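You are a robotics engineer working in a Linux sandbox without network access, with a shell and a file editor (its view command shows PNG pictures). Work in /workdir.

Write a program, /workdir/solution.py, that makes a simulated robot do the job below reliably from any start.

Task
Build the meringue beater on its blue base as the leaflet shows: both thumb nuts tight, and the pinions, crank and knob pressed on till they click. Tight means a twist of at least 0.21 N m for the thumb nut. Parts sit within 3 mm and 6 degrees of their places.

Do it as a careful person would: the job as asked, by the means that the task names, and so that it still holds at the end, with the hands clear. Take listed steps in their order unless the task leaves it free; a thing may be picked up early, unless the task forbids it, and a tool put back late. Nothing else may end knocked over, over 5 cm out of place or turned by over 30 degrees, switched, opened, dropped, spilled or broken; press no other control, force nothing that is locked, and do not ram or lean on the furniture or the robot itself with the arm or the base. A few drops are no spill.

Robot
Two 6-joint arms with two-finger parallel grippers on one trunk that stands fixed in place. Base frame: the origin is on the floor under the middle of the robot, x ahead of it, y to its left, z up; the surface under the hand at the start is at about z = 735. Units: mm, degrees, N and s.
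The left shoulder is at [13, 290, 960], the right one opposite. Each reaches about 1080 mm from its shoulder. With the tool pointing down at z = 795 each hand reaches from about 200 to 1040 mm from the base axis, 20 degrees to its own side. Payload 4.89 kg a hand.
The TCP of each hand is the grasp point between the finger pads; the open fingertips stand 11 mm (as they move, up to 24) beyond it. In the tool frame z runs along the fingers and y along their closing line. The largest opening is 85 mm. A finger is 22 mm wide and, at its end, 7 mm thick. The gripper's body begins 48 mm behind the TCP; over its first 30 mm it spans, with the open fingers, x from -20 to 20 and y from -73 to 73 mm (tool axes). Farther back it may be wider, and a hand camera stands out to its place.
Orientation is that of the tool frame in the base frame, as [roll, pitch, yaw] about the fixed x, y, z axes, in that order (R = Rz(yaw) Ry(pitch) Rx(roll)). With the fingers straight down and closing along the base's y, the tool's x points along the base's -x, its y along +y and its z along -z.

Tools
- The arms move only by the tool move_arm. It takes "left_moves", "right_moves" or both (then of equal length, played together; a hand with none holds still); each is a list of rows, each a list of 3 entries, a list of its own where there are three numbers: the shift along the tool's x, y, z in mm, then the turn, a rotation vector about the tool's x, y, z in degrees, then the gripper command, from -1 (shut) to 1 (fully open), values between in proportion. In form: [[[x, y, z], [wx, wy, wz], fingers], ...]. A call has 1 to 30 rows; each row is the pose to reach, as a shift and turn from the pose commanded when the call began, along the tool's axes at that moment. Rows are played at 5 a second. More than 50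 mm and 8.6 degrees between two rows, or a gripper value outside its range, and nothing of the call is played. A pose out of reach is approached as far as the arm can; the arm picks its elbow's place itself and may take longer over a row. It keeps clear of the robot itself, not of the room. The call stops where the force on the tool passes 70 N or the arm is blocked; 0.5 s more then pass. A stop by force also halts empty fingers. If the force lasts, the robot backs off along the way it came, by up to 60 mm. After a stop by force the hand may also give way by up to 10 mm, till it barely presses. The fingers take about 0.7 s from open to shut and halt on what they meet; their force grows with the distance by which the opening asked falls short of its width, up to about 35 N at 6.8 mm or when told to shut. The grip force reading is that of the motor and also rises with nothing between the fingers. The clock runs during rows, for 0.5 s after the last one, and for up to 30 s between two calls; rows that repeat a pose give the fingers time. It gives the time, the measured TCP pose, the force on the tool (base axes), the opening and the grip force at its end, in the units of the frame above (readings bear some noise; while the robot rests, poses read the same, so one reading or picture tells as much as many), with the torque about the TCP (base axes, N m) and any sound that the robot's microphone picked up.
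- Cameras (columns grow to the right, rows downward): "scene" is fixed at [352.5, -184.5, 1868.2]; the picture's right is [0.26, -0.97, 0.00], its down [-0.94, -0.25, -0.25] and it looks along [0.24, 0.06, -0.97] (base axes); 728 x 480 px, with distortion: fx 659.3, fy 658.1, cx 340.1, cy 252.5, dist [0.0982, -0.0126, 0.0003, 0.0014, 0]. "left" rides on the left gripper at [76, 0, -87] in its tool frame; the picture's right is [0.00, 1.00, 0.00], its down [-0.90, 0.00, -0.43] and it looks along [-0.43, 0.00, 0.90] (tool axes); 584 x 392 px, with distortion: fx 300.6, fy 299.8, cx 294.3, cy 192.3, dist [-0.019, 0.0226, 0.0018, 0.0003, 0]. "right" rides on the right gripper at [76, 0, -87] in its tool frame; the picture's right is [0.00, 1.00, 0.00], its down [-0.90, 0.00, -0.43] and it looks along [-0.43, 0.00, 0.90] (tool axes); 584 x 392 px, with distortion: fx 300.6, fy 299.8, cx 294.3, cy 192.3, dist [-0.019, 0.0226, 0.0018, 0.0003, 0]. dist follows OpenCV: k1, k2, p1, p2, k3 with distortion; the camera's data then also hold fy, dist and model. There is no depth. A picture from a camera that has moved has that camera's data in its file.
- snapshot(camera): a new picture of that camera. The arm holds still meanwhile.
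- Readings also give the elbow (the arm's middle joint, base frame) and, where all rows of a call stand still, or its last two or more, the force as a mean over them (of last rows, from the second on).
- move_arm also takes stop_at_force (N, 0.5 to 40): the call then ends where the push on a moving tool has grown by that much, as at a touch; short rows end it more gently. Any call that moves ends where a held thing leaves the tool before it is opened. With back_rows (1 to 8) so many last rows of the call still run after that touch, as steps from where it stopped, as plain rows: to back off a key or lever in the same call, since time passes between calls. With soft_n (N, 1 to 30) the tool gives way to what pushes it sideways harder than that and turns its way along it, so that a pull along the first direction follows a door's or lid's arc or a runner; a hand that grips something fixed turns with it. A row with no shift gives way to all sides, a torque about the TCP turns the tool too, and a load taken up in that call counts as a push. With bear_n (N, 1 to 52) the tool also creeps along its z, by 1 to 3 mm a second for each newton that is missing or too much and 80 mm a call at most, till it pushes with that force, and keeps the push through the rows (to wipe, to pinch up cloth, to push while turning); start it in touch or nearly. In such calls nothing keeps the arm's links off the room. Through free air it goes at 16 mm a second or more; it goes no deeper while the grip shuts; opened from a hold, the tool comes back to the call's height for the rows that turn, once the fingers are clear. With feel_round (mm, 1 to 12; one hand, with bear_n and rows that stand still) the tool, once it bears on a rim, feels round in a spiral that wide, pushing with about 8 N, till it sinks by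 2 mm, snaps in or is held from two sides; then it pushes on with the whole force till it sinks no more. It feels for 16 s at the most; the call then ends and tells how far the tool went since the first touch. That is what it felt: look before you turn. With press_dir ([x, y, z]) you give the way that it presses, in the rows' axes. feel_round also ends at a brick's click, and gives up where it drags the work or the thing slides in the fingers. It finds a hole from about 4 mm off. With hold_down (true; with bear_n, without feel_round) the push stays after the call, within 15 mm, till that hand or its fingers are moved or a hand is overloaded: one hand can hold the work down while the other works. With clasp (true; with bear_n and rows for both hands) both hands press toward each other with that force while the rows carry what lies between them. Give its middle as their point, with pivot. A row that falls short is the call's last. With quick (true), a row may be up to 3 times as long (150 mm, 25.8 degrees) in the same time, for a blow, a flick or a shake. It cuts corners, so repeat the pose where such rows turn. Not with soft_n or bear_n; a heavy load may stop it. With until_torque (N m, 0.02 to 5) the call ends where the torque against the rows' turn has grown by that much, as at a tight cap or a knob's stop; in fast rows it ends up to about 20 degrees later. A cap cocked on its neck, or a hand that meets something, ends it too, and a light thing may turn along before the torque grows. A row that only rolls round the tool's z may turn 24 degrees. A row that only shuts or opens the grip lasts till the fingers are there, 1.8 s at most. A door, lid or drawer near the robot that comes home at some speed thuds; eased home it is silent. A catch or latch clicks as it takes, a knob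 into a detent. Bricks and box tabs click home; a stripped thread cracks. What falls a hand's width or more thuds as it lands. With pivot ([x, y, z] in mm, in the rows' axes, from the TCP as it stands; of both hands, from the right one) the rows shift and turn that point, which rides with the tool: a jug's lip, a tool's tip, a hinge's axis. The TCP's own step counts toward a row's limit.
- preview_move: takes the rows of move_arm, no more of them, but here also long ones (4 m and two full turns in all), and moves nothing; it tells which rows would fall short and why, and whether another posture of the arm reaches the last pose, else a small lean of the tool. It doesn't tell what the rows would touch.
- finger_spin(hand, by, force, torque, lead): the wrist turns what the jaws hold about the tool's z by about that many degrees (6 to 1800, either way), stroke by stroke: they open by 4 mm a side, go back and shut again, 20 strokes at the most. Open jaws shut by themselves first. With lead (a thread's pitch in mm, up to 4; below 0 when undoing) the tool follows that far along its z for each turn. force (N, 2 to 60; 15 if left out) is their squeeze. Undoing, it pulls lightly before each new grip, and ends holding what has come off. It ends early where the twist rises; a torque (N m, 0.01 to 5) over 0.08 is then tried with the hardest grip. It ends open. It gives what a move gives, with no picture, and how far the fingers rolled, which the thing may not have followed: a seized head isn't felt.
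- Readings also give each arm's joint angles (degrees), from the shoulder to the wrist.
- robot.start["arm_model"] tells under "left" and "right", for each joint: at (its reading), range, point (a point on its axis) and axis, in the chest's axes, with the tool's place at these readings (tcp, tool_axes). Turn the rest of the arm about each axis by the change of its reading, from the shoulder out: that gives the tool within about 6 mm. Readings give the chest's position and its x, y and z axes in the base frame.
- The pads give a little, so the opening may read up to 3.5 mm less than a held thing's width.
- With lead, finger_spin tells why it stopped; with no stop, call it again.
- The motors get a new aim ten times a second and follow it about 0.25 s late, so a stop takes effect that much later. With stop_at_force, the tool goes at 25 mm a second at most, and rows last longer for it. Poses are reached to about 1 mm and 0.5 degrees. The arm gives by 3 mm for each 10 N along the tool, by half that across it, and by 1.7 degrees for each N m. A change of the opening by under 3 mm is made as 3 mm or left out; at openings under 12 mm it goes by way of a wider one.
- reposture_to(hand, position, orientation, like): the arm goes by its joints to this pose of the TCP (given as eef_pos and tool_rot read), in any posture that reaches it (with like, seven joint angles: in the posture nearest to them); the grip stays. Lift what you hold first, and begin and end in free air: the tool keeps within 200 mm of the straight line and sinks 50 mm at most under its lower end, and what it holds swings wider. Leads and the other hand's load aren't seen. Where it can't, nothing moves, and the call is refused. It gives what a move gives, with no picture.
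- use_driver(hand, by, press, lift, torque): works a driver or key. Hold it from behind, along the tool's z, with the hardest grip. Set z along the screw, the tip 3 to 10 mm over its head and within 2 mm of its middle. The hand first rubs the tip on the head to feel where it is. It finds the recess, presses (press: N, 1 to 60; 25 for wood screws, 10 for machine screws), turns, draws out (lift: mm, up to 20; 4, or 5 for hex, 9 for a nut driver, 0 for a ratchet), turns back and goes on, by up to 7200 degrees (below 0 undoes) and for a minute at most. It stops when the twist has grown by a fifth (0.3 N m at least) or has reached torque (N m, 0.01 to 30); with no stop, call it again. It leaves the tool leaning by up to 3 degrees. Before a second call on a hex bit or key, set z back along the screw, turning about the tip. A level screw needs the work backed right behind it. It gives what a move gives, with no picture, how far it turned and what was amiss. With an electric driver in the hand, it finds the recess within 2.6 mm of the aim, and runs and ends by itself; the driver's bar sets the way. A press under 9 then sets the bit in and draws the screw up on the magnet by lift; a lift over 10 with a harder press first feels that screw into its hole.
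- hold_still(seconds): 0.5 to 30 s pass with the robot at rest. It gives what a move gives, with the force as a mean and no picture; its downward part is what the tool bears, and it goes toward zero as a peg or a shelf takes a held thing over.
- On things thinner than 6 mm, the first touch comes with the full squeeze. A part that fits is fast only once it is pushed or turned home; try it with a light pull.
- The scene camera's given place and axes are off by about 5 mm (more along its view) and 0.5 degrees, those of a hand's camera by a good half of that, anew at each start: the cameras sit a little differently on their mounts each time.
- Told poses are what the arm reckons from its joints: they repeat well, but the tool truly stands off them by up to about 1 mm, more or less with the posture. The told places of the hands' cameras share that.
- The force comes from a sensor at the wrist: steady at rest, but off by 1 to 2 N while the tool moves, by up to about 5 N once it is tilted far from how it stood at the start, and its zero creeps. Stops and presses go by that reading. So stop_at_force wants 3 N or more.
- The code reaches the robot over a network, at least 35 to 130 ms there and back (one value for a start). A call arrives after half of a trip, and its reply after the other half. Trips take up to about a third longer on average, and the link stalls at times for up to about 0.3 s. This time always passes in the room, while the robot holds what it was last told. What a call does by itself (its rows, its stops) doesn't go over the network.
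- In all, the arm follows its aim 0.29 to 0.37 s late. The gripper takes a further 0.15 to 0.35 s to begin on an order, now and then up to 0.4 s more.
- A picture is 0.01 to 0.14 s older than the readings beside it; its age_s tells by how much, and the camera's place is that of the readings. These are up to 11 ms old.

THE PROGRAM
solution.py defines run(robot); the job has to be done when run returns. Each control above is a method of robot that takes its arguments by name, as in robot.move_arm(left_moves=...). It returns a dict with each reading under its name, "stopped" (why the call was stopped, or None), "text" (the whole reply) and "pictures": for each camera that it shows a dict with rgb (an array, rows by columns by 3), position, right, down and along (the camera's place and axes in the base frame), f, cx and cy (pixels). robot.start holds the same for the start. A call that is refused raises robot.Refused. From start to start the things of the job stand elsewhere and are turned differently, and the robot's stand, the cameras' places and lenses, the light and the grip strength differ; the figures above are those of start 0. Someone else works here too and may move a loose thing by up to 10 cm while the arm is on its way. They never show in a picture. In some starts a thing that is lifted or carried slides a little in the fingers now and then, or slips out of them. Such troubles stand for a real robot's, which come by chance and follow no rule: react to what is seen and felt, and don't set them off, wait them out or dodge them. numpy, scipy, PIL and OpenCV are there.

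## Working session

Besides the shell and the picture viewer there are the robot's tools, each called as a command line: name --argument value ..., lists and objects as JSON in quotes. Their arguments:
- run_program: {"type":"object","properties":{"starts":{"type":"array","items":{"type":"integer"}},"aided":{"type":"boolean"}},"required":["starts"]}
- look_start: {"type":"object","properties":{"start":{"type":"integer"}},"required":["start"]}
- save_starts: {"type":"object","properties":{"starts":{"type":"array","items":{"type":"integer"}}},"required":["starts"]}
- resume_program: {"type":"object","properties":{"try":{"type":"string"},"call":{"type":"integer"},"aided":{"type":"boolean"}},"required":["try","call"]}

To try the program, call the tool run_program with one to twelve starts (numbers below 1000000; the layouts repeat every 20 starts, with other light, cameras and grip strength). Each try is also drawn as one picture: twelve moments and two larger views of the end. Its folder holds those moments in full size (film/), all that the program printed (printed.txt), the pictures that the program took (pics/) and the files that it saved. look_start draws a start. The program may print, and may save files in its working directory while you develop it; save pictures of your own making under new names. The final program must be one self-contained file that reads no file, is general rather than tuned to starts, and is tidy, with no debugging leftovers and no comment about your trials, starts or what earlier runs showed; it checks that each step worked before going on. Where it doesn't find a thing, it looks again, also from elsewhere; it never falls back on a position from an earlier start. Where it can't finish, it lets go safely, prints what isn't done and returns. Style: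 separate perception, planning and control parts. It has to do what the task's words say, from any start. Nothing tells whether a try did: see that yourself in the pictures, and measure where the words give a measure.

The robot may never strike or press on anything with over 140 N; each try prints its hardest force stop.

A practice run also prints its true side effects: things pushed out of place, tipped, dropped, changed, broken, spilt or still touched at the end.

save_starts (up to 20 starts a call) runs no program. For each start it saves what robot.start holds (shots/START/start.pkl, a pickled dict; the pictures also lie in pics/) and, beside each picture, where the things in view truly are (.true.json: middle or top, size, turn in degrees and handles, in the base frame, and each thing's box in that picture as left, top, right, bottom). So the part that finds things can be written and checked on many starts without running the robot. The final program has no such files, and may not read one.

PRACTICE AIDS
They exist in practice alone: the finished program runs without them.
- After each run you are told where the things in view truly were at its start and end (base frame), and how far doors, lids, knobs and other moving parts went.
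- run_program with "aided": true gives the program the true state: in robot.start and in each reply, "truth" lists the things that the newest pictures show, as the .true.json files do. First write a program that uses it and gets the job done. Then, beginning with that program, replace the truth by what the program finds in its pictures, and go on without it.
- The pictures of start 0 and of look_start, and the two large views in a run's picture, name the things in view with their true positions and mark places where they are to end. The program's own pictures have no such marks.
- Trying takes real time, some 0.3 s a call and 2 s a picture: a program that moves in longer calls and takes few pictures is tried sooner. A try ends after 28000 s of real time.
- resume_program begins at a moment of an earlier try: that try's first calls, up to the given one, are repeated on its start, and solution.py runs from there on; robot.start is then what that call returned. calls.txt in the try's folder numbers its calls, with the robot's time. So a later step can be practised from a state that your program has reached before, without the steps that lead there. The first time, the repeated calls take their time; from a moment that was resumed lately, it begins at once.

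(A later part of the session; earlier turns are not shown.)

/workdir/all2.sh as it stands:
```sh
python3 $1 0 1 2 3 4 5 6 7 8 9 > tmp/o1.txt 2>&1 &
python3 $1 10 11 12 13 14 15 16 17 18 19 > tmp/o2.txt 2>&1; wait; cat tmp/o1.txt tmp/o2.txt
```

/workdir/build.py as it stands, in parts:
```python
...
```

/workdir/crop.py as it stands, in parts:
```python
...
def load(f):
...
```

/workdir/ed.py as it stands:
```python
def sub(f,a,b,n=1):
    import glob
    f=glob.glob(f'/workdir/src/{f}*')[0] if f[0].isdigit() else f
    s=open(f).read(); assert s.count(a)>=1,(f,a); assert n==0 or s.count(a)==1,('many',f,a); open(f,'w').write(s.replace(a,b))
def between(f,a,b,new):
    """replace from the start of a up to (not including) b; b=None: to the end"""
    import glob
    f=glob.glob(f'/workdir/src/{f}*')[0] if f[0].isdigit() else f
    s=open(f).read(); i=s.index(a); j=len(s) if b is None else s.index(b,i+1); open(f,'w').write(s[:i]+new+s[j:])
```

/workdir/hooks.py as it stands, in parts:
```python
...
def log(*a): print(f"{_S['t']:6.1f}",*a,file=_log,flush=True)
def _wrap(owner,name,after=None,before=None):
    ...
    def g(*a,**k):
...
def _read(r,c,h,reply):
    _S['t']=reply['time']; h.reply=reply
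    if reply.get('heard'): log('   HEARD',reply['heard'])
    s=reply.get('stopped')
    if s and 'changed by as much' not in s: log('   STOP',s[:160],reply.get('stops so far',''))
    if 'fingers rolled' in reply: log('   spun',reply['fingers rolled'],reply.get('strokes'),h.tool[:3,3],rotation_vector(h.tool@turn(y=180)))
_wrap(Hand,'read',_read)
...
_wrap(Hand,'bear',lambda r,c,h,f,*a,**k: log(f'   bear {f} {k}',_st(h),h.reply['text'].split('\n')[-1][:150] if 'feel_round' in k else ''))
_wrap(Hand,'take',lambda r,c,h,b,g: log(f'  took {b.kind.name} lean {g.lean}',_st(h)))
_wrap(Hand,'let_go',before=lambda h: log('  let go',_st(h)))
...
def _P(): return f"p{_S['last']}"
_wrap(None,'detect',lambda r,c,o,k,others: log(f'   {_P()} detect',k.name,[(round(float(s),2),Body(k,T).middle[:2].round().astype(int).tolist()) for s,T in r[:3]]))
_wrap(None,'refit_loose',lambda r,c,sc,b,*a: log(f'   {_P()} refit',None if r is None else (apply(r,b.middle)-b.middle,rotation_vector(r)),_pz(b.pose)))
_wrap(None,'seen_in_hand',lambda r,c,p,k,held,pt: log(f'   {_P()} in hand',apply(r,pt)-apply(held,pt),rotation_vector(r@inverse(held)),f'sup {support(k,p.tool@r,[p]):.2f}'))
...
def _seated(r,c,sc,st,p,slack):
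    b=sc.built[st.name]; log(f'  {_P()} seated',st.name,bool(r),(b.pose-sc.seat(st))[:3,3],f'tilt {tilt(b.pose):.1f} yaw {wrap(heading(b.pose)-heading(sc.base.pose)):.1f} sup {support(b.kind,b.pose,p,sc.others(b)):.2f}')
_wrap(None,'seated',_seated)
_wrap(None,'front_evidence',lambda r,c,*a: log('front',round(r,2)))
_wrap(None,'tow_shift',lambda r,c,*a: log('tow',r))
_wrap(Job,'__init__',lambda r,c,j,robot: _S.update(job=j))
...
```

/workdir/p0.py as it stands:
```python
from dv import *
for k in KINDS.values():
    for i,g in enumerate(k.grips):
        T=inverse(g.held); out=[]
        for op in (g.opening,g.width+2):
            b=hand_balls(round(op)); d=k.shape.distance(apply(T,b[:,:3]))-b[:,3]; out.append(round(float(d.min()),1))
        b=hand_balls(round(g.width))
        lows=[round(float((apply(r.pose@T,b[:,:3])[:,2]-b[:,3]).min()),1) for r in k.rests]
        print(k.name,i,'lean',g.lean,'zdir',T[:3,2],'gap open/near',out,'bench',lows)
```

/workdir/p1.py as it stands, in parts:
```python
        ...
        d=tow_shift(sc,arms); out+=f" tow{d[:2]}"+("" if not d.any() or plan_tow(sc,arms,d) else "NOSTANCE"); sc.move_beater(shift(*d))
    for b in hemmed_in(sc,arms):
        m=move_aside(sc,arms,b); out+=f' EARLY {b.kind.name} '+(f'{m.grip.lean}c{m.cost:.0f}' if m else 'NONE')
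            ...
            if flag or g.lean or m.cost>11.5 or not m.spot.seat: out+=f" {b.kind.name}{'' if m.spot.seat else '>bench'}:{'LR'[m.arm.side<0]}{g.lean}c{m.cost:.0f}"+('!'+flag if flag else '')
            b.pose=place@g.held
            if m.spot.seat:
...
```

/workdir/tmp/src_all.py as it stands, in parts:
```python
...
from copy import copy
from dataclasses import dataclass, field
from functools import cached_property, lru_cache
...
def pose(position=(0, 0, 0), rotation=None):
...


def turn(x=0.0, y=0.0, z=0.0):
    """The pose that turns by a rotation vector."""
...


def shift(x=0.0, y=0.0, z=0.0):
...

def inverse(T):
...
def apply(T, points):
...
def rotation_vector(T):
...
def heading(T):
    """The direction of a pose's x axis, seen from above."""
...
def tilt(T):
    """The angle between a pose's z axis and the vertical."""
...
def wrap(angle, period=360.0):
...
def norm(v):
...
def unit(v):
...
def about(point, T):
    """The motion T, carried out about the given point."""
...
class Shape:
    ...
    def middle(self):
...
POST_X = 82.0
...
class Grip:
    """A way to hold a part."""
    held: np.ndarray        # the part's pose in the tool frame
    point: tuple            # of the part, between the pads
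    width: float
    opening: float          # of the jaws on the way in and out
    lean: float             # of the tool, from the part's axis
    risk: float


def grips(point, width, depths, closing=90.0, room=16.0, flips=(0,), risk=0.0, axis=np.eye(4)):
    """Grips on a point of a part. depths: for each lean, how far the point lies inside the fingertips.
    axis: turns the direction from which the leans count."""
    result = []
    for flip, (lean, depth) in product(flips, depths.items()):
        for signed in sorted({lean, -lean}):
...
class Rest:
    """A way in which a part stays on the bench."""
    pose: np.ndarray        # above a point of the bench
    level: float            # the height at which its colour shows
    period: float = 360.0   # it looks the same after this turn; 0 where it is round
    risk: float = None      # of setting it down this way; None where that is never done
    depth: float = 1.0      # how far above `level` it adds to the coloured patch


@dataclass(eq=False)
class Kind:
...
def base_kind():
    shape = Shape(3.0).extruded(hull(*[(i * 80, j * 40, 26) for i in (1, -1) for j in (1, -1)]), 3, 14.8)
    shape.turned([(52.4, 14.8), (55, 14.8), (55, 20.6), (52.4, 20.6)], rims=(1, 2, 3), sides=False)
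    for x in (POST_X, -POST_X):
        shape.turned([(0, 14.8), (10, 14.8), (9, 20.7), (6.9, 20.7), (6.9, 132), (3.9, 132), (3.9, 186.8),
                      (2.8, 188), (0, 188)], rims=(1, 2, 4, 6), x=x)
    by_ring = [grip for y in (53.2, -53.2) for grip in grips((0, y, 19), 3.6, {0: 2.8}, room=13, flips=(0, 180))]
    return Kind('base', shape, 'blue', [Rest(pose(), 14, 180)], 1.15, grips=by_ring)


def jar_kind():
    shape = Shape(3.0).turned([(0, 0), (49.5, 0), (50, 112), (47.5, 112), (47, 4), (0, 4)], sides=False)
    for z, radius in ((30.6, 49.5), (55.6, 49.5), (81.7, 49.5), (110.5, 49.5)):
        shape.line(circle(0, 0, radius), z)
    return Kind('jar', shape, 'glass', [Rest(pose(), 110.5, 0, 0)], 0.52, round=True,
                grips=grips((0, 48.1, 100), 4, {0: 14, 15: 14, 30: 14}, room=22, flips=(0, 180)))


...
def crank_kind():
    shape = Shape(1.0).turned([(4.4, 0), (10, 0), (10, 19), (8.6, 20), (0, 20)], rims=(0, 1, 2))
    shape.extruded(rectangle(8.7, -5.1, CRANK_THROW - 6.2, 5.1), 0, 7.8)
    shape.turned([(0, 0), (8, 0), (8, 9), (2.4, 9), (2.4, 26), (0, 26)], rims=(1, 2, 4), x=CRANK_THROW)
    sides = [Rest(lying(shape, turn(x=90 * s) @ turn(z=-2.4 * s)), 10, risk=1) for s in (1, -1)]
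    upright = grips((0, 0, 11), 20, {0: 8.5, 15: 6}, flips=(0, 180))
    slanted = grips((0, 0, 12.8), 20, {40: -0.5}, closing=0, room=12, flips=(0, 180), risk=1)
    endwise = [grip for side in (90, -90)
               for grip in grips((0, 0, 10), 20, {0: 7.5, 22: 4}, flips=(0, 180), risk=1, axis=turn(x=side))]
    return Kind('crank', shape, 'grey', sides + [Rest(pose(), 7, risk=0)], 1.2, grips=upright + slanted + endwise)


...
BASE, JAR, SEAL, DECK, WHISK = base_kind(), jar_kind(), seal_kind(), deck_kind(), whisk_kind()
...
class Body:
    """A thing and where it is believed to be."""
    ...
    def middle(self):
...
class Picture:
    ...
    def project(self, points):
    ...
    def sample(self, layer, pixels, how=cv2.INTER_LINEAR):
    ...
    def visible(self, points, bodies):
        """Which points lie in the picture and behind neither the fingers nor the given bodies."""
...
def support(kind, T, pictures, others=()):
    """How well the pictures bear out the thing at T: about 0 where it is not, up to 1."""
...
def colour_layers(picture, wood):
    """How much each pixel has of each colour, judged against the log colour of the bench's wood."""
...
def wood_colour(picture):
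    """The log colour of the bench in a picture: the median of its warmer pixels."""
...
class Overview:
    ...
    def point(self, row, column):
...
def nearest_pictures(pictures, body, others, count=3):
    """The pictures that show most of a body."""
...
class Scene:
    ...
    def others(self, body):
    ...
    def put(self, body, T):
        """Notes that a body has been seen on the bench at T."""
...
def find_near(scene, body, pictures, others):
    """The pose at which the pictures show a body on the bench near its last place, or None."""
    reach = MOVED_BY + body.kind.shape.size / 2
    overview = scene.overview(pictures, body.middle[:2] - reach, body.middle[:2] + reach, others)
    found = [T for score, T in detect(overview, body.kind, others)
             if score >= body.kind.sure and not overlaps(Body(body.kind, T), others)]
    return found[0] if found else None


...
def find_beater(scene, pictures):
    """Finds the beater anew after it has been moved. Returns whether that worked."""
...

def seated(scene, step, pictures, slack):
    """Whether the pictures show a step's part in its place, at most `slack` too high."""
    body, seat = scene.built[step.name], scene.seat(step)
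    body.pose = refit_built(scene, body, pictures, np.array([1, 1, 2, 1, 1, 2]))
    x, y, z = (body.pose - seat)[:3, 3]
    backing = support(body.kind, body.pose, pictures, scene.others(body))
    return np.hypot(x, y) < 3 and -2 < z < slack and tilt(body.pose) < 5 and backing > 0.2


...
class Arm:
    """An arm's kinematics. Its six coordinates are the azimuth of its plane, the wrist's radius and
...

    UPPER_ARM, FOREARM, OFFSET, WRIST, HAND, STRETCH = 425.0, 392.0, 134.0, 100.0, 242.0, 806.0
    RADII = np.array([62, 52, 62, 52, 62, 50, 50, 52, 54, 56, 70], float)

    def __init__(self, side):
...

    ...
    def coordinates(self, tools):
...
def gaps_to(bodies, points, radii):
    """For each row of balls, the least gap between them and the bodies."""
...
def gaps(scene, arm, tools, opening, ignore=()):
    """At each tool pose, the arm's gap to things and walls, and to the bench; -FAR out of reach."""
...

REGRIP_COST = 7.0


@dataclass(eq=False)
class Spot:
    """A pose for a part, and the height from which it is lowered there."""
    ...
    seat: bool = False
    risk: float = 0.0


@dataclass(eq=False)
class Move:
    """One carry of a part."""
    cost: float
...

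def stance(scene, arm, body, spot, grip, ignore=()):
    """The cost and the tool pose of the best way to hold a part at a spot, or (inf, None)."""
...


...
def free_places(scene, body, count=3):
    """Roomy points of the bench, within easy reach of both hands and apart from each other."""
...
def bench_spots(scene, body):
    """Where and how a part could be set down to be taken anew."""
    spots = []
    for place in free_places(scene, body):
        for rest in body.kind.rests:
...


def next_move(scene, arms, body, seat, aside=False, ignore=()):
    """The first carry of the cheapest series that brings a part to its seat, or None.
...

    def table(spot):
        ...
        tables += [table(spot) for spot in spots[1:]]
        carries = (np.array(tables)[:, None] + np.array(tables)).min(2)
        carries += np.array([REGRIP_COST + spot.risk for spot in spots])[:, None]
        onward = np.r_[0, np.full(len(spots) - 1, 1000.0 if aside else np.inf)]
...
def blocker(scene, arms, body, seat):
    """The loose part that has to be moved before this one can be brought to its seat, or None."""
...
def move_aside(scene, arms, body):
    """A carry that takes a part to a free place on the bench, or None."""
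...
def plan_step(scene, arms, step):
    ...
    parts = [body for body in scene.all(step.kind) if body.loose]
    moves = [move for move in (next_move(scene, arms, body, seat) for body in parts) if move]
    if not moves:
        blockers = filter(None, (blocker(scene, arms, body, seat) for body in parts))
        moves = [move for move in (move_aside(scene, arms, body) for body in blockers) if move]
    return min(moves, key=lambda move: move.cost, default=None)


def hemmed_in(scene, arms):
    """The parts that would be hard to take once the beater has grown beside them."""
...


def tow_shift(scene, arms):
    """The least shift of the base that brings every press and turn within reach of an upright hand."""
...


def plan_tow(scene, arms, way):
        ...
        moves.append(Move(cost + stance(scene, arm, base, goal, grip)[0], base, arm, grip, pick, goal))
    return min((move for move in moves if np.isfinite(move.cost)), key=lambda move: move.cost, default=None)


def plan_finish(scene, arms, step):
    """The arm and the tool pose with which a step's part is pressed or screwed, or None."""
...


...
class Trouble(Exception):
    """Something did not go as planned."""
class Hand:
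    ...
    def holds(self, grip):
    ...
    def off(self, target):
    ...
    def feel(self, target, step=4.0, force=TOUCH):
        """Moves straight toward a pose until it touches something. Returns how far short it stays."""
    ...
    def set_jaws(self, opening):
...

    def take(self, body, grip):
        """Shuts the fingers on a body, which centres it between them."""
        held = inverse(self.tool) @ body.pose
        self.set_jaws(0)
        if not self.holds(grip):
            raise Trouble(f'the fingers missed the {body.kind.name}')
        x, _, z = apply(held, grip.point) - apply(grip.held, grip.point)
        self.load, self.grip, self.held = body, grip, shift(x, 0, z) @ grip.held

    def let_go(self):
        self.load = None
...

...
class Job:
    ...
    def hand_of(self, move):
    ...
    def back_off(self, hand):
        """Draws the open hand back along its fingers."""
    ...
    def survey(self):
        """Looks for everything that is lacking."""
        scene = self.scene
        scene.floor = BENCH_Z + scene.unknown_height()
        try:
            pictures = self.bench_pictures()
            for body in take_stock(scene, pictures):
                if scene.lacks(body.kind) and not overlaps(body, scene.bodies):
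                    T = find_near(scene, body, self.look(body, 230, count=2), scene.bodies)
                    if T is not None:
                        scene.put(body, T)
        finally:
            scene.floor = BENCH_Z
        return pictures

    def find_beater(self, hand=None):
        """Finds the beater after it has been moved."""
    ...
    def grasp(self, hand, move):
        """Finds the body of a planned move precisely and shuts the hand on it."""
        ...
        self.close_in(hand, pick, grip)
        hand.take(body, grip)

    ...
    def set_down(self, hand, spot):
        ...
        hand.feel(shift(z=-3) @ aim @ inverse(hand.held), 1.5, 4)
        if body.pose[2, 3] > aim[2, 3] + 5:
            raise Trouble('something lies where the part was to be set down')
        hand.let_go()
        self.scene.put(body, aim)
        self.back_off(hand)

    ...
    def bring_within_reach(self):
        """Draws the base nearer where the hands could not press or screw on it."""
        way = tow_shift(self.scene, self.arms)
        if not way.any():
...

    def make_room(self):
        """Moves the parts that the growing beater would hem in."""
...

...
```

View /workdir/tmp/a.png

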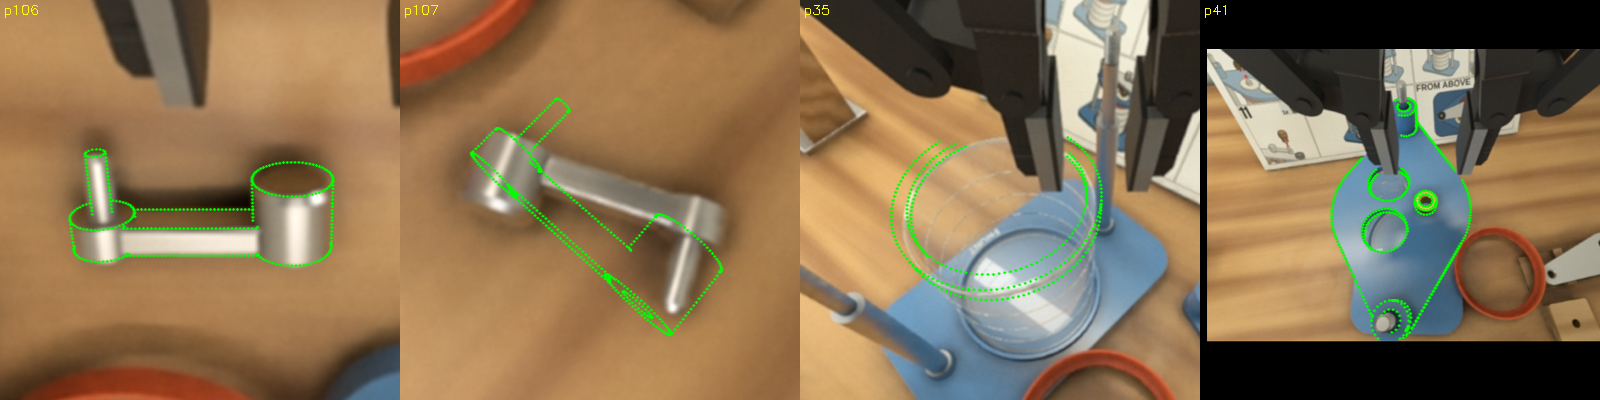

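```bash
cd /workdir && python3 - <<'E'
from ed import *
sub('00','import dataclass, field','import dataclass, field, replace')
# grips that know their spin
sub('20','''    risk: float


def grips''','''    risk: float

    def spun(self, held):
        """The same grip on a round part that is turned about its axis."""
        return replace(self, held=held, point=apply(inverse(held) @ self.held, self.point))


def grips''')
between('50','    def take(','    def let_go','''    def take(self, body, grip):
        """Shuts the fingers on a body, which centres it between them."""
        x, _, z = apply(inverse(self.tool) @ body.pose, grip.point) - apply(grip.held, grip.point)
        self.set_jaws(0)
        if not self.holds(grip):
            raise Trouble(f'the fingers missed the {body.kind.name}')
        self.load, self.grip, self.held = body, grip, shift(x, 0, z) @ grip.held

''')
sub('60','hand.take(body, grip)','hand.take(body, grip.spun(inverse(pick) @ body.pose))')
# crank: slanted grip, tipped release
sub('20',"grips((0, 0, 12.8), 20, {40: -0.5}, closing=0, room=12, flips=(0, 180), risk=1)","grips((0, 0, 21.3), 20, {70: 4.8}, closing=0, room=12, flips=(0, 180), risk=1)")
sub('20','''    depth: float = 1.0      # how far above `level` it adds to the coloured patch
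''','''    depth: float = 1.0      # how far above `level` it adds to the coloured patch
    tips: tuple = (0,)      # it falls into this rest when let go at these angles about its x axis
''')
sub('20',"sides + [Rest(pose(), 7, risk=0)], 1.2, grips=upright + slanted + endwise)","sides + [Rest(pose(), 7, risk=0, tips=(0, 22, -22))], 1.2,\n                grips=upright + slanted + endwise)")
sub('45','''    risk: float = 0.0


@dataclass(eq=False)
class Move''','''    risk: float = 0.0
    settled: np.ndarray = None      # the pose that it falls into, where that is another one


@dataclass(eq=False)
class Move''')
between('45','    spots = []\n    for place in free_places','def next_move','''    spots, shape = [], body.kind.shape
    for place, rest in product(free_places(scene, body), body.kind.rests):
        turns = (0,) if body.kind.round and tilt(rest.pose) < 10 else (0, 90, 180, 270)
        for angle, tip in product(turns, rest.tips) if rest.risk is not None else ():
            settled = shift(*place) @ turn(z=angle) @ rest.pose
            raised = shift(z=-apply(turn(x=tip), shape.skin)[:, 2].min()) @ turn(x=tip)
            spots.append(Spot(settled @ raised, risk=rest.risk, settled=settled if tip else None))
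    return spots


''')
sub('45','''        carries = (np.array(tables)[:, None] + np.array(tables)).min(2)
''','''        leaving = [t if spot.settled is None else table(Spot(spot.settled)) for t, spot in zip(tables, spots)]
        carries = (np.array(leaving)[:, None] + np.array(tables)).min(2)
''')
# base towed by a post
between('20','    by_ring =','def jar_kind','''    by_post = [grip for x, closing in product((POST_X, -POST_X), (0, 45, 90, 135))
               for grip in grips((x, 0, 42), 13.8, {44: 6}, closing, flips=(0, 180))]
    return Kind('base', shape, 'blue', [Rest(pose(), 14, 180)], 1.15, grips=by_post)


''')
between('45','def tow_shift','def plan_finish','''def out_of_reach(arms, base):
    """How far the base's pose puts the farthest press or turn beyond the reach of an upright hand."""
    tools = np.array([base @ shift(*step.seat) @ shift(z=step.rise + 2) @ inverse(grip.held)
                      for step in STEPS for grip in (step.press, step.screw) if grip])
    return np.min([norm(arm.coordinates(tools)[:, 1:3]) - arm.STRETCH for arm in arms], axis=0).max()


def towed(base, point, way):
    """The pose that the base slides into when a point of it is drawn along."""
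    for _ in range(4):
        at = apply(base, point)
        lever = (at - base[:3, 3])[:2]
        angle = np.degrees((lever[0] * way[1] - lever[1] * way[0]) / 4 / (lever @ lever + BASE_GYRATION ** 2))
        base = shift(*way / 4) @ about(at, turn(z=angle)) @ base
    return base


def plan_tow(scene, arms):
    """The least pull on a post that brings the whole beater within reach, or nearer to it; or None."""
    base, pulls = scene.base, []
    for x, angle, distance in product((POST_X, -POST_X), range(-45, 46, 15), range(8, 80, 4)):
        way = apply(turn(z=angle), (-distance, 0, 0))
        after = towed(base.pose, (x, 0, 0), way)
        turned, behind = wrap(heading(after) - heading(base.pose)), max(-x * base.pose[:3, 0] @ unit(way), 0)
        pushed = gaps_to(scene.others(base), apply(after, BASE.shape.skin)[None], np.zeros(len(BASE.shape.skin)))[0] < 2
        pulls.append((4 * max(out_of_reach(arms, after) + 3, 0) + norm((after - base.pose)[:3, 3]) + abs(turned)
                      + behind / 4 + 20 * pushed, x, way))
    for _, x, way in sorted(pulls, key=lambda pull: pull[0])[:40]:
        goal, moves = Spot(shift(*way) @ base.pose, rise=0), []
        for arm, grip in product(arms, BASE.grips):
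            tool = base.pose @ inverse(grip.held)
            if grip.point[0] == x and abs(tool[:3, 1] @ unit(way)) > 0.8 and gaps(scene, arm, tool[None], grip.opening)[0] > 2:
                cost = stance(scene, arm, base, Spot(base.pose), grip)[0] + stance(scene, arm, base, goal, grip)[0]
                moves.append(Move(cost, base, arm, grip, tool, goal))
        if cheapest(moves):
            return cheapest(moves)
    return None


''')
sub('45','''    return min((move for move in moves if np.isfinite(move.cost)), key=lambda move: move.cost, default=None)
''','''    return cheapest(moves)
''')
sub('45','''def stance(''','''def cheapest(moves):
    return min((move for move in moves if move and np.isfinite(move.cost)), key=lambda move: move.cost, default=None)


def stance(''')
between('45','    moves = [move for move in (next_move(scene, arms, body, seat) for body in parts) if move]','def hemmed_in','''    blockers = filter(None, (blocker(scene, arms, body, seat) for body in parts))
    return (cheapest(next_move(scene, arms, body, seat) for body in parts)
            or cheapest(move_aside(scene, arms, body) for body in blockers))


''')
sub('45','REGRIP_COST = 7.0\n','REGRIP_COST = 7.0\nBASE_GYRATION = 85.0        # how far from its middle the friction under the base acts\n')
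between('60','        way = tow_shift','    def make_room','''        for _ in range(4):
            if out_of_reach(self.arms, self.scene.base.pose) <= 0:
                return
            move = plan_tow(self.scene, self.arms)
            if move is None:
                return
            hand, base = self.hand_of(move), self.scene.base
            way = (move.spot.pose - base.pose)[:3, 3]
            self.grasp(hand, move)
            start, before = hand.tool, base.pose
            hand.feel(shift(*way) @ start, 2, 35)
            hand.let_go()
            base.pose = towed(before, move.grip.point, (hand.tool - start)[:3, 3] * (1, 1, 0))
            self.back_off(hand)
            self.find_beater(hand)

''')
sub('60',"""        if body.pose[2, 3] > aim[2, 3] + 5:
            raise Trouble('something lies where the part was to be set down')
        hand.let_go()
        self.scene.put(body, aim)
""","""        if body.pose[2, 3] > aim[2, 3] + 12:
            raise Trouble('something lies where the part was to be set down')
        hand.let_go()
        self.scene.put(body, aim if spot.settled is None else spot.settled)
""")
sub('37','if score >= body.kind.sure and not','if score >= 0.88 * body.kind.sure and not')
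sub('37','''    backing = support(body.kind, body.pose, pictures, scene.others(body))
    return np.hypot(x, y) < 3 and -2 < z < slack and tilt(body.pose) < 5 and backing > 0.2
''','''    shows = min(support(body.kind, body.pose, pictures, scene.others(body)), colour_share(scene, body, pictures)) > 0.2
    return shows and np.hypot(x, y) < 3 and -3 < z < slack and tilt(body.pose) < 5
''')
sub('37','''def seated(''','''def colour_share(scene, body, pictures):
    """How much of a body's visible skin shows its colour; 1 for kinds that have no clear one."""
    if body.kind.colour in ('glass', 'rough'):
        return 1.0
    skin, values = apply(body.pose, body.kind.shape.skin), [0.0]
    for picture in pictures:
        layer = colour_layers(picture, wood_colour(picture))[body.kind.colour]
        values += list(picture.sample(layer, picture.project(skin)[None])[0][picture.visible(skin, scene.bodies)])
    return np.mean(values)


def seated(''')
sub('hooks.py',"_wrap(None,'tow_shift',lambda r,c,*a: log('tow',r))","_wrap(None,'plan_tow',lambda r,c,sc,arms: log('TOW',round(out_of_reach(arms,sc.base.pose),1),r and ((r.spot.pose-sc.base.pose)[:3,3],r.grip.point)))")
sub('hooks.py',"sup {support(b.kind,b.pose,p,sc.others(b)):.2f}')","sup {support(b.kind,b.pose,p,sc.others(b)):.2f} col {colour_share(sc,b,p):.2f}')")
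sub('hooks.py',"    if 'fingers rolled'","    if s and h.load and h.load.kind is BASE: log('   tow stop',h.tool[:3,3],h.force,h.width)\n    if 'fingers rolled'")
sub('hooks.py',"_wrap(Hand,'take'","_wrap(Hand,'play',lambda r,c,h,poses,**k: not k and h.off(poses[-1])>3 and log('   OFF',(poses[-1]-h.tool)[:3,3],h.tool[:3,3],len(poses),h.reply['text'][-200:].replace('\\n','|')))\n_wrap(Hand,'take'")
sub('hooks.py',"(apply(r,b.middle)-b.middle,rotation_vector(r))","f'{apply(r,b.middle)-b.middle} {rotation_vector(r)}'")
between('p1.py','    if 1:','    for b in hemmed_in','''    b0=sc.base.pose
    for k in range(4):
        if out_of_reach(arms,sc.base.pose)<=0: break
        m=plan_tow(sc,arms)
        if not m: out+=' NOTOW'; break
        way=(m.spot.pose-sc.base.pose)[:3,3]; sc.base.pose=towed(sc.base.pose,m.grip.point,way); out+=f' tow{way[:2]}@{m.grip.point[0]} -> {(sc.base.pose-b0)[:2,3]} {wrap(heading(sc.base.pose)-heading(b0)):.0f}deg'
''')
sub('p1.py','b.pose=place@g.held','b.pose=place@g.held if m.spot.settled is None else m.spot.settled')
E
python3 p0.py | grep -E "crank [6-9]|base" | cut -c1-100;  sh all2.sh p1.py
```

```text
base 0 lean 44 zdir [ 0.   -0.69 -0.72] gap open/near [7.8, 0.9] bench [30.0]
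base 1 lean 44 zdir [-0.    0.69 -0.72] gap open/near [-10.8, -10.8] bench [30.0]
base 2 lean 44 zdir [ 0.    0.69 -0.72] gap open/near [7.8, 0.9] bench [30.0]
base 3 lean 44 zdir [-0.   -0.69 -0.72] gap open/near [-10.8, -10.8] bench [30.0]
base 4 lean 44 zdir [ 0.49 -0.49 -0.72] gap open/near [7.8, 0.9] bench [30.0]
base 5 lean 44 zdir [-0.49  0.49 -0.72] gap open/near [-10.8, -10.8] bench [30.0]
base 6 lean 44 zdir [-0.49  0.49 -0.72] gap open/near [7.8, 0.9] bench [30.0]
base 7 lean 44 zdir [ 0.49 -0.49 -0.72] gap open/near [-10.8, -10.8] bench [30.0]
base 8 lean 44 zdir [ 0.69  0.   -0.72] gap open/near [-34.8, -34.8] bench [30.0]
base 9 lean 44 zdir [-0.69  0.   -0.72] gap open/near [-10.8, -10.8] bench [30.0]
base 10 lean 44 zdir [-0.69  0.   -0.72] gap open/near [7.8, 0.9] bench [30.0]
base 11 lean 44 zdir [ 0.69 -0.   -0.72] gap open/near [-34.8, -34.8] bench [30.0]
base 12 lean 44 zdir [ 0.49  0.49 -0.72] gap open/near [7.8, 0.9] bench [30.0]
base 13 lean 44 zdir [-0.49 -0.49 -0.72] gap open/near [-10.8, -10.8] bench [30.0]
base 14 lean 44 zdir [-0.49 -0.49 -0.72] gap open/near [7.8, 0.9] bench [30.0]
base 15 lean 44 zdir [ 0.49  0.49 -0.72] gap open/near [-10.8, -10.8] bench [30.0]
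base 16 lean 44 zdir [ 0.   -0.69 -0.72] gap open/near [7.8, 0.9] bench [30.0]
base 17 lean 44 zdir [-0.    0.69 -0.72] gap open/near [-10.8, -10.8] bench [30.0]
base 18 lean 44 zdir [ 0.    0.69 -0.72] gap open/near [7.8, 0.9] bench [30.0]
base 19 lean 44 zdir [-0.   -0.69 -0.72] gap open/near [-10.8, -10.8] bench [30.0]
base 20 lean 44 zdir [ 0.49 -0.49 -0.72] gap open/near [7.8, 0.9] bench [30.0]
base 21 lean 44 zdir [-0.49  0.49 -0.72] gap open/near [-10.8, -10.8] bench [30.0]
base 22 lean 44 zdir [-0.49  0.49 -0.72] gap open/near [7.8, 0.9] bench [30.0]
base 23 lean 44 zdir [ 0.49 -0.49 -0.72] gap open/near [-10.8, -10.8] bench [30.0]
base 24 lean 44 zdir [ 0.69  0.   -0.72] gap open/near [7.8, 0.9] bench [30.0]
base 25 lean 44 zdir [-0.69  0.   -0.72] gap open/near [-34.8, -34.8] bench [30.0]
base 26 lean 44 zdir [-0.69  0.   -0.72] gap open/near [-34.8, -34.8] bench [30.0]
base 27 lean 44 zdir [ 0.69 -0.   -0.72] gap open/near [-10.8, -10.8] bench [30.0]
base 28 lean 44 zdir [ 0.49  0.49 -0.72] gap open/near [7.8, 0.9] bench [30.0]
base 29 lean 44 zdir [-0.49 -0.49 -0.72] gap open/near [-10.8, -10.8] bench [30.0]
base 30 lean 44 zdir [-0.49 -0.49 -0.72] gap open/near [7.8, 0.9] bench [30.0]
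base 31 lean 44 zdir [ 0.49  0.49 -0.72] gap open/near [-10.8, -10.8] bench [30.0]
crank 6 lean 70 zdir [ 0.   -0.94 -0.34] gap open/near [1.8, 1.0] bench [1.0, -241.3, -44.9]
crank 7 lean 70 zdir [-0.    0.94 -0.34] gap open/near [1.8, 1.0] bench [-241.3, 1.0, -7.6]
crank 8 lean 70 zdir [ 0.    0.94 -0.34] gap open/near [1.8, 1.0] bench [-241.3, 1.0, -44.9]
crank 9 lean 70 zdir [-0.   -0.94 -0.34] gap open/near [1.8, 1.0] bench [1.0, -241.3, -7.6]
0 53s  whisk>bench:L0c16 whisk>bench:L87c22 whisk:L30c11 crank>bench:L70c18 knob>bench:L82c20 knob:L40c10
1 45s  whisk>bench:L87c22 whisk:L15c7 whisk:L30c11 crank>bench:R0c28 crank>bench:R70c18 knob>bench:L82c20 knob:R40c10
2 38s  tow[-11.59  -3.11]@82.0 -> [-6.02 -3.21] -4deg whisk:L15c6 whisk:L15c7 crank>bench:R0c29 crank>bench:R70c19 knob:L40c11
3 28s  crank>bench:R70c19 knob:R40c10
4 26s  crank>bench:R70c25 knob:L40c11
5 35s  whisk>bench:L107c24 whisk:L30c11 pinion:R15c9 crank>bench:R70c18 knob:R40c11
6 45s  tow[-6.93 -4.  ]@82.0 -> [-6.71 -4.3 ] -0deg crank>bench:R0c28 crank>bench:R70c18 knob:L40c11
7 37s  crank>bench:R0c29 crank>bench:R70c18 knob:L40c10
8 35s  EARLY knob 68c27 whisk>bench:L0c17 crank>bench:R70c19 knob:R40c10
9 24s  whisk:R15c7 crank>bench:R70c19 knob:L40c10
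10 47s  pinion:R15c8 crank>bench:R0c28 crank>bench:L70c18 knob>bench:R82c20 knob:L40c10
11 37s  tow[-73.41 -19.67]@-82.0 -> [-38.67 -10.28] 25deg tow[-7.73 -2.07]@82.0 -> [-43.02 -10.66] 23deg whisk:L15c7 whisk:L30c12 pinion:R30c14 crank>bench:R70c19 knob:L55c13
12 27s  pinion:R15c11 crank>bench:R70c18
13 21s  tow[-56.   0.]@82.0 -> [-55.78   2.47] 2deg whisk>bench:L87c26 whisk:R30c11 pinion:R15c8 pinion:L15c8 gear:R15c6 nut:L15c10 knob:L40c11
14 51s  whisk>bench:L87c21 whisk:L30c11 crank>bench:R70c19 knob>bench:L105c22 knob:L40c11
15 37s  EARLY knob 55c20 whisk>bench:L0c17 pinion:L15c9 crank>bench:R70c19
16 22s  whisk>bench:L0c17 whisk:L15c8 nut:L15c15 knob:R40c11
17 47s  whisk>bench:L0c16 crank>bench:R22c30 crank>bench:R70c18 knob>bench:L82c21 knob:R40c10
18 31s  tow[-54.09 -14.49]@-82.0 -> [-28.64 -14.8 ] 18deg whisk:L15c8 crank>bench:R22c31 crank>bench:R70c19 knob:R40c11
19 42s  crank>bench:R0c28 crank>bench:R70c18 knob:R55c19
```

```bash
cd /workdir && python3 - <<'E'
from ed import *
between('45','def towed','def plan_finish','''def tow_goal(scene, arms):
    """The nearest pose of the base in which all of the beater is within reach."""
    for distance, angle in product(range(4, 150, 2), (0, 15, -15, 30, -30, 45, -45)):
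        goal = shift(*apply(turn(z=angle), (-distance, 0, 0))) @ scene.base.pose
        if out_of_reach(arms, goal) < -3:
            break
    return goal


def plan_tow(scene, arms, goal):
    """A pull on the post that is farthest from its place at the goal, or on the leading one; or None."""
    base, moves = scene.base, []
    for arm, grip in product(arms, BASE.grips):
        post, tool = apply(base.pose, grip.point), base.pose @ inverse(grip.held)
        way = (apply(goal, grip.point) - post) * (1, 1, 0)
        spot = Spot(shift(*way) @ base.pose, rise=0)
        if abs(tool[:3, 1] @ unit(way)) > 0.8 and gaps(scene, arm, tool[None], grip.opening)[0] > 2:
            cost = stance(scene, arm, base, Spot(base.pose), grip)[0] + stance(scene, arm, base, spot, grip)[0]
            moves.append(Move(cost - norm(way) - 0.1 * (post - base.middle) @ unit(way), base, arm, grip, tool, spot))
    return cheapest(moves)


''')
sub('45','BASE_GYRATION = 85.0        # how far from its middle the friction under the base acts\n','')
sub('40','242.0, 806.0','242.0, 811.0')
between('60','        for _ in range(4):\n            if out_of_reach','    def make_room','''        scene = self.scene
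        goal = tow_goal(scene, self.arms)
        for _ in range(5):
            move = out_of_reach(self.arms, scene.base.pose) > 0 and plan_tow(scene, self.arms, goal)
            if not move:
                break
            hand, way = self.hand_of(move), (move.spot.pose - scene.base.pose)[:3, 3]
            self.grasp(hand, move)
            hand.feel(shift(*way) @ hand.tool, 2, 35)
            hand.let_go()
            self.back_off(hand)
            self.find_beater(hand)

''')
between('p1.py','    b0=sc.base.pose','    for b in hemmed_in','''    if out_of_reach(arms,sc.base.pose)>0:
        goal=tow_goal(sc,arms); m=plan_tow(sc,arms,goal); out+=f' tow{(goal-sc.base.pose)[:2,3]} {m and m.grip.point}'; sc.base.pose=goal
''')
sub('hooks.py','lambda r,c,sc,arms: log(\'TOW\'','lambda r,c,sc,arms,goal: log(\'TOW\'')
sub('hooks.py',"[(round(float(s),2),Body(k,T).middle[:2].round().astype(int).tolist()) for s,T in r[:3]]","' '.join(f'{s:.2f}/{support(k,T,nearest_pictures(o.pictures,Body(k,T),others),others):.2f}@{Body(k,T).middle[0]:.0f},{Body(k,T).middle[1]:.0f}' for s,T in r[:3])")
E
python3 p1.py 2 6 11 13 18; python3 build.py hooks.py
```

```text
2 38s  whisk:L15c6 whisk:L15c8 crank>bench:R0c29 crank>bench:R70c19 knob:L40c11
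6 46s  crank>bench:R0c28 crank>bench:R70c18 knob:L40c11
11 38s  tow[-27.05  -7.25] (82.0, 0, 42) seal:L15c12 whisk:L15c8 whisk:R30c12 pinion:R30c14 crank>bench:R70c20 knob:L55c13
13 21s  tow[-42.5  -11.39] (82.0, 0, 42) whisk>bench:L87c26 whisk:R30c11 pinion:L15c8 gear:R15c6 knob:L40c11
18 31s  tow[-17.39  -4.66] (82.0, 0, 42) whisk:L15c6 whisk:L15c7 crank>bench:R22c31 crank>bench:R70c19 knob:R40c11
2163 lines
```

run_program --starts '[3,0,13,11]' --aided true

```text
start 3: the program ran to its end; ended at 1220 s after 413 calls; force stops 0; side effects: none; picture: runs/014_start3/film.png
truly, at the start (base frame, mm): beater base middle [679.0, -57.0, 829.0], turned -90.0 degrees; beater jar middle [547.0, 397.0, 791.0], turned 25.0 degrees; jar seal middle [693.0, 143.0, 741.0], turned -105.0 degrees; gear deck middle [739.0, -307.0, 752.0], turned -95.0 degrees; beater whisk middle [771.0, 184.0, 805.0], turned -127.0 degrees; beater whisk middle [785.0, 18.0, 805.0], turned 3.0 degrees; red drive gear middle [451.0, -176.0, 763.0], turned 151.0 degrees; gear bridge middle [631.0, -290.0, 754.0], turned -90.0 degrees; brass pinion middle [451.0, -100.0, 743.0], turned 104.0 degrees; brass pinion middle [498.0, 190.0, 743.0], turned -110.0 degrees; thumb nut middle [555.0, -359.0, 743.0], turned 159.0 degrees; thumb nut middle [543.0, -20.0, 743.0], turned 30.0 degrees; beater crank middle [453.0, -278.0, 744.0], turned 41.0 degrees; wooden crank knob middle [328.0, 49.0, 746.0], turned 116.0 degrees; bridge rest middle [625.0, -290.0, 743.0], turned -90.0 degrees; gear block middle [537.0, -225.0, 744.0], turned -90.0 degrees
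truly, at the end (base frame, mm): beater base middle [679.0, -57.0, 829.0], turned -90.0 degrees; beater jar middle [679.0, -58.0, 806.0], turned -36.0 degrees; gear deck middle [679.0, -57.0, 884.0], turned -90.0 degrees; beater whisk middle [667.0, -36.0, 829.0], turned -137.0 degrees; beater whisk middle [667.0, -77.0, 829.0], turned 39.0 degrees; red drive gear middle [699.0, -57.0, 897.0], turned -180.0 degrees; gear bridge middle [691.0, -57.0, 904.0], turned -90.0 degrees; brass pinion middle [667.0, -77.0, 891.0], turned 44.0 degrees; brass pinion middle [667.0, -36.0, 891.0], turned -79.0 degrees; thumb nut middle [679.0, 25.0, 915.0], turned 148.0 degrees; thumb nut middle [679.0, -139.0, 915.0], turned 65.0 degrees; beater crank middle [699.0, -81.0, 924.0], turned -90.0 degrees; wooden crank knob middle [699.0, -107.0, 936.0], turned -159.0 degrees
Trouble: the right hand was held up on its way
The beater is built.
sim 1220s cpu 82s pics 104

start 0: the program ran to its end; ended at 1508 s after 528 calls; force stops 0; side effects: none; picture: runs/014_start0/film.png
truly, at the start (base frame, mm): beater base middle [681.0, -56.0, 829.0], turned -89.0 degrees; beater jar middle [477.0, 150.0, 791.0], turned 88.0 degrees; jar seal middle [720.0, 150.0, 741.0], turned -96.0 degrees; gear deck middle [731.0, -307.0, 752.0], turned -93.0 degrees; beater whisk middle [577.0, 204.0, 752.0], turned -123.0 degrees; beater whisk middle [784.0, 182.0, 805.0], turned -165.0 degrees; red drive gear middle [525.0, -447.0, 763.0], turned 151.0 degrees; gear bridge middle [615.0, -305.0, 754.0], turned -90.0 degrees; brass pinion middle [578.0, 68.0, 743.0], turned 165.0 degrees; brass pinion middle [565.0, -131.0, 743.0], turned 48.0 degrees; thumb nut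 middle [572.0, 159.0, 743.0], turned -10.0 degrees; thumb nut middle [521.0, -8.0, 743.0], turned 145.0 degrees; beater crank middle [410.0, -201.0, 744.0], turned 50.0 degrees; wooden crank knob middle [816.0, 394.0, 746.0], turned -92.0 degrees; whisk rack middle [685.0, 305.0, 800.0], turned -90.0 degrees; leaflet middle [922.0, -40.0, 868.0], turned -90.0 degrees
truly, at the end (base frame, mm): beater base middle [681.0, -56.0, 829.0], turned -89.0 degrees; beater jar middle [680.0, -55.0, 806.0], turned 60.0 degrees; jar seal middle [680.0, -55.0, 860.0], turned -138.0 degrees; gear deck middle [680.0, -55.0, 884.0], turned -89.0 degrees; beater whisk middle [669.0, -76.0, 829.0], turned -72.0 degrees; beater whisk middle [668.0, -35.0, 829.0], turned -133.0 degrees; red drive gear middle [701.0, -56.0, 897.0], turned 171.0 degrees; gear bridge middle [693.0, -55.0, 904.0], turned -89.0 degrees; brass pinion middle [668.0, -35.0, 891.0], turned 141.0 degrees; brass pinion middle [669.0, -76.0, 891.0], turned 26.0 degrees; thumb nut middle [679.0, 26.0, 915.0], turned -97.0 degrees; thumb nut middle [682.0, -138.0, 915.0], turned 174.0 degrees; beater crank middle [701.0, -79.0, 924.0], turned -89.0 degrees; wooden crank knob middle [702.0, -105.0, 937.0], turned 140.0 degrees
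Trouble: the jar has moved
Trouble: the whisk cannot be taken that way
Trouble: the left hand has no free way
Trouble: the left hand has no free way
The beater is built.
sim 1508s cpu 132s pics 135

start 13: the program ran to its end; ended at 793 s after 288 calls; force stops 0; side effects: none; picture: runs/014_start13/film.png
truly, at the start (base frame, mm): beater base middle [844.0, -87.0, 829.0], turned 174.0 degrees; beater jar middle [716.0, 113.0, 791.0], turned 116.0 degrees; jar seal middle [895.0, 135.0, 741.0], turned -87.0 degrees; gear deck middle [890.0, -285.0, 752.0], turned -90.0 degrees; beater whisk middle [612.0, 213.0, 805.0], turned 105.0 degrees; beater whisk middle [881.0, 88.0, 752.0], turned -24.0 degrees; red drive gear middle [746.0, -486.0, 763.0], turned 152.0 degrees; gear bridge middle [770.0, -297.0, 754.0], turned -82.0 degrees; brass pinion middle [909.0, 44.0, 743.0], turned 84.0 degrees; brass pinion middle [639.0, -89.0, 743.0], turned -144.0 degrees; thumb nut middle [663.0, -28.0, 743.0], turned -23.0 degrees; thumb nut middle [652.0, -301.0, 743.0], turned 151.0 degrees; beater crank middle [533.0, -125.0, 744.0], turned -104.0 degrees; wooden crank knob middle [714.0, 340.0, 746.0], turned -16.0 degrees; bridge rest middle [765.0, -297.0, 743.0], turned -82.0 degrees; gear block middle [687.0, -225.0, 744.0], turned -90.0 degrees
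truly, at the end (base frame, mm): beater base middle [799.0, -93.0, 829.0], turned 179.0 degrees; beater jar middle [800.0, -92.0, 806.0], turned 133.0 degrees; gear deck middle [799.0, -93.0, 886.0], turned -1.0 degrees; beater whisk middle [591.0, 195.0, 753.0], turned 137.0 degrees; beater whisk middle [541.0, 21.0, 753.0], turned -91.0 degrees; red drive gear middle [746.0, -486.0, 763.0], turned 152.0 degrees; gear bridge middle [770.0, -297.0, 754.0], turned -82.0 degrees; brass pinion middle [909.0, 44.0, 743.0], turned 84.0 degrees; brass pinion middle [639.0, -89.0, 743.0], turned -144.0 degrees; thumb nut middle [663.0, -28.0, 743.0], turned -23.0 degrees; thumb nut middle [652.0, -301.0, 743.0], turned 151.0 degrees; beater crank middle [533.0, -125.0, 744.0], turned -104.0 degrees; wooden crank knob middle [714.0, 340.0, 746.0], turned -16.0 degrees
Trouble: the base cannot be taken that way
Trouble: the left whisk does not go in
Trouble: the left hand was held up on its way
Trouble: the left hand was held up on its way
Trouble: the left hand was held up on its way
Trouble: the left hand was held up on its way
Trouble: the left hand was held up on its way
Trouble: the left hand was held up on its way
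Trouble: the left hand was held up on its way
Trouble: the left hand was held up on its way
Trouble: the left hand was held up on its way
Trouble: the left hand was held up on its way
Trouble: the left hand was held up on its way
Gave up: the left hand was held up on its way
Not done: left whisk, right whisk, left pinion, right pinion, drive gear, bridge, left thumb nut, right thumb nut, crank, knob.
sim 793s cpu 152s pics 77

start 11: the program ran to its end; ended at 1991 s after 1017 calls; force stops 0; side effects: none; picture: runs/014_start11/film.png
truly, at the start (base frame, mm): beater base middle [878.0, -99.0, 829.0], turned -87.0 degrees; beater jar middle [635.0, -132.0, 791.0], turned -174.0 degrees; jar seal middle [942.0, 101.0, 741.0], turned -171.0 degrees; gear deck middle [942.0, -329.0, 752.0], turned -97.0 degrees; beater whisk middle [787.0, 216.0, 753.0], turned 112.0 degrees; beater whisk middle [798.0, 286.0, 805.0], turned -138.0 degrees; red drive gear middle [637.0, -1.0, 763.0], turned -57.0 degrees; gear bridge middle [831.0, -340.0, 754.0], turned -90.0 degrees; brass pinion middle [639.0, 148.0, 743.0], turned 159.0 degrees; brass pinion middle [993.0, -144.0, 743.0], turned -116.0 degrees; thumb nut middle [763.0, 92.0, 743.0], turned -98.0 degrees; thumb nut middle [690.0, 87.0, 743.0], turned 24.0 degrees; beater crank middle [724.0, -364.0, 744.0], turned -45.0 degrees; wooden crank knob middle [843.0, 61.0, 746.0], turned -91.0 degrees; gear block middle [737.0, -275.0, 744.0], turned -90.0 degrees; bridge rest middle [825.0, -340.0, 743.0], turned -90.0 degrees
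truly, at the end (base frame, mm): 
Trouble: the base cannot be taken that way
Trouble: the left pinion does not sit in its place
Trouble: the pinion is not where it was
Trouble: the pinion slipped out of the fingers
Trouble: the pinion is not where it was
Trouble: the pinion has moved
Trouble: the pinion has moved
Trouble: the pinion cannot be found or taken
Trouble: the pinion cannot be found or taken
Trouble: the pinion cannot be found or taken
Trouble: the pinion cannot be found or taken
Trouble: the pinion cannot be found or taken
Trouble: the pinion cannot be found or taken
Gave up: the pinion cannot be found or taken
Not done: left pinion, right pinion, drive gear, bridge, left thumb nut, right thumb nut, crank, knob.
sim 1991s cpu 271s pics 398
```

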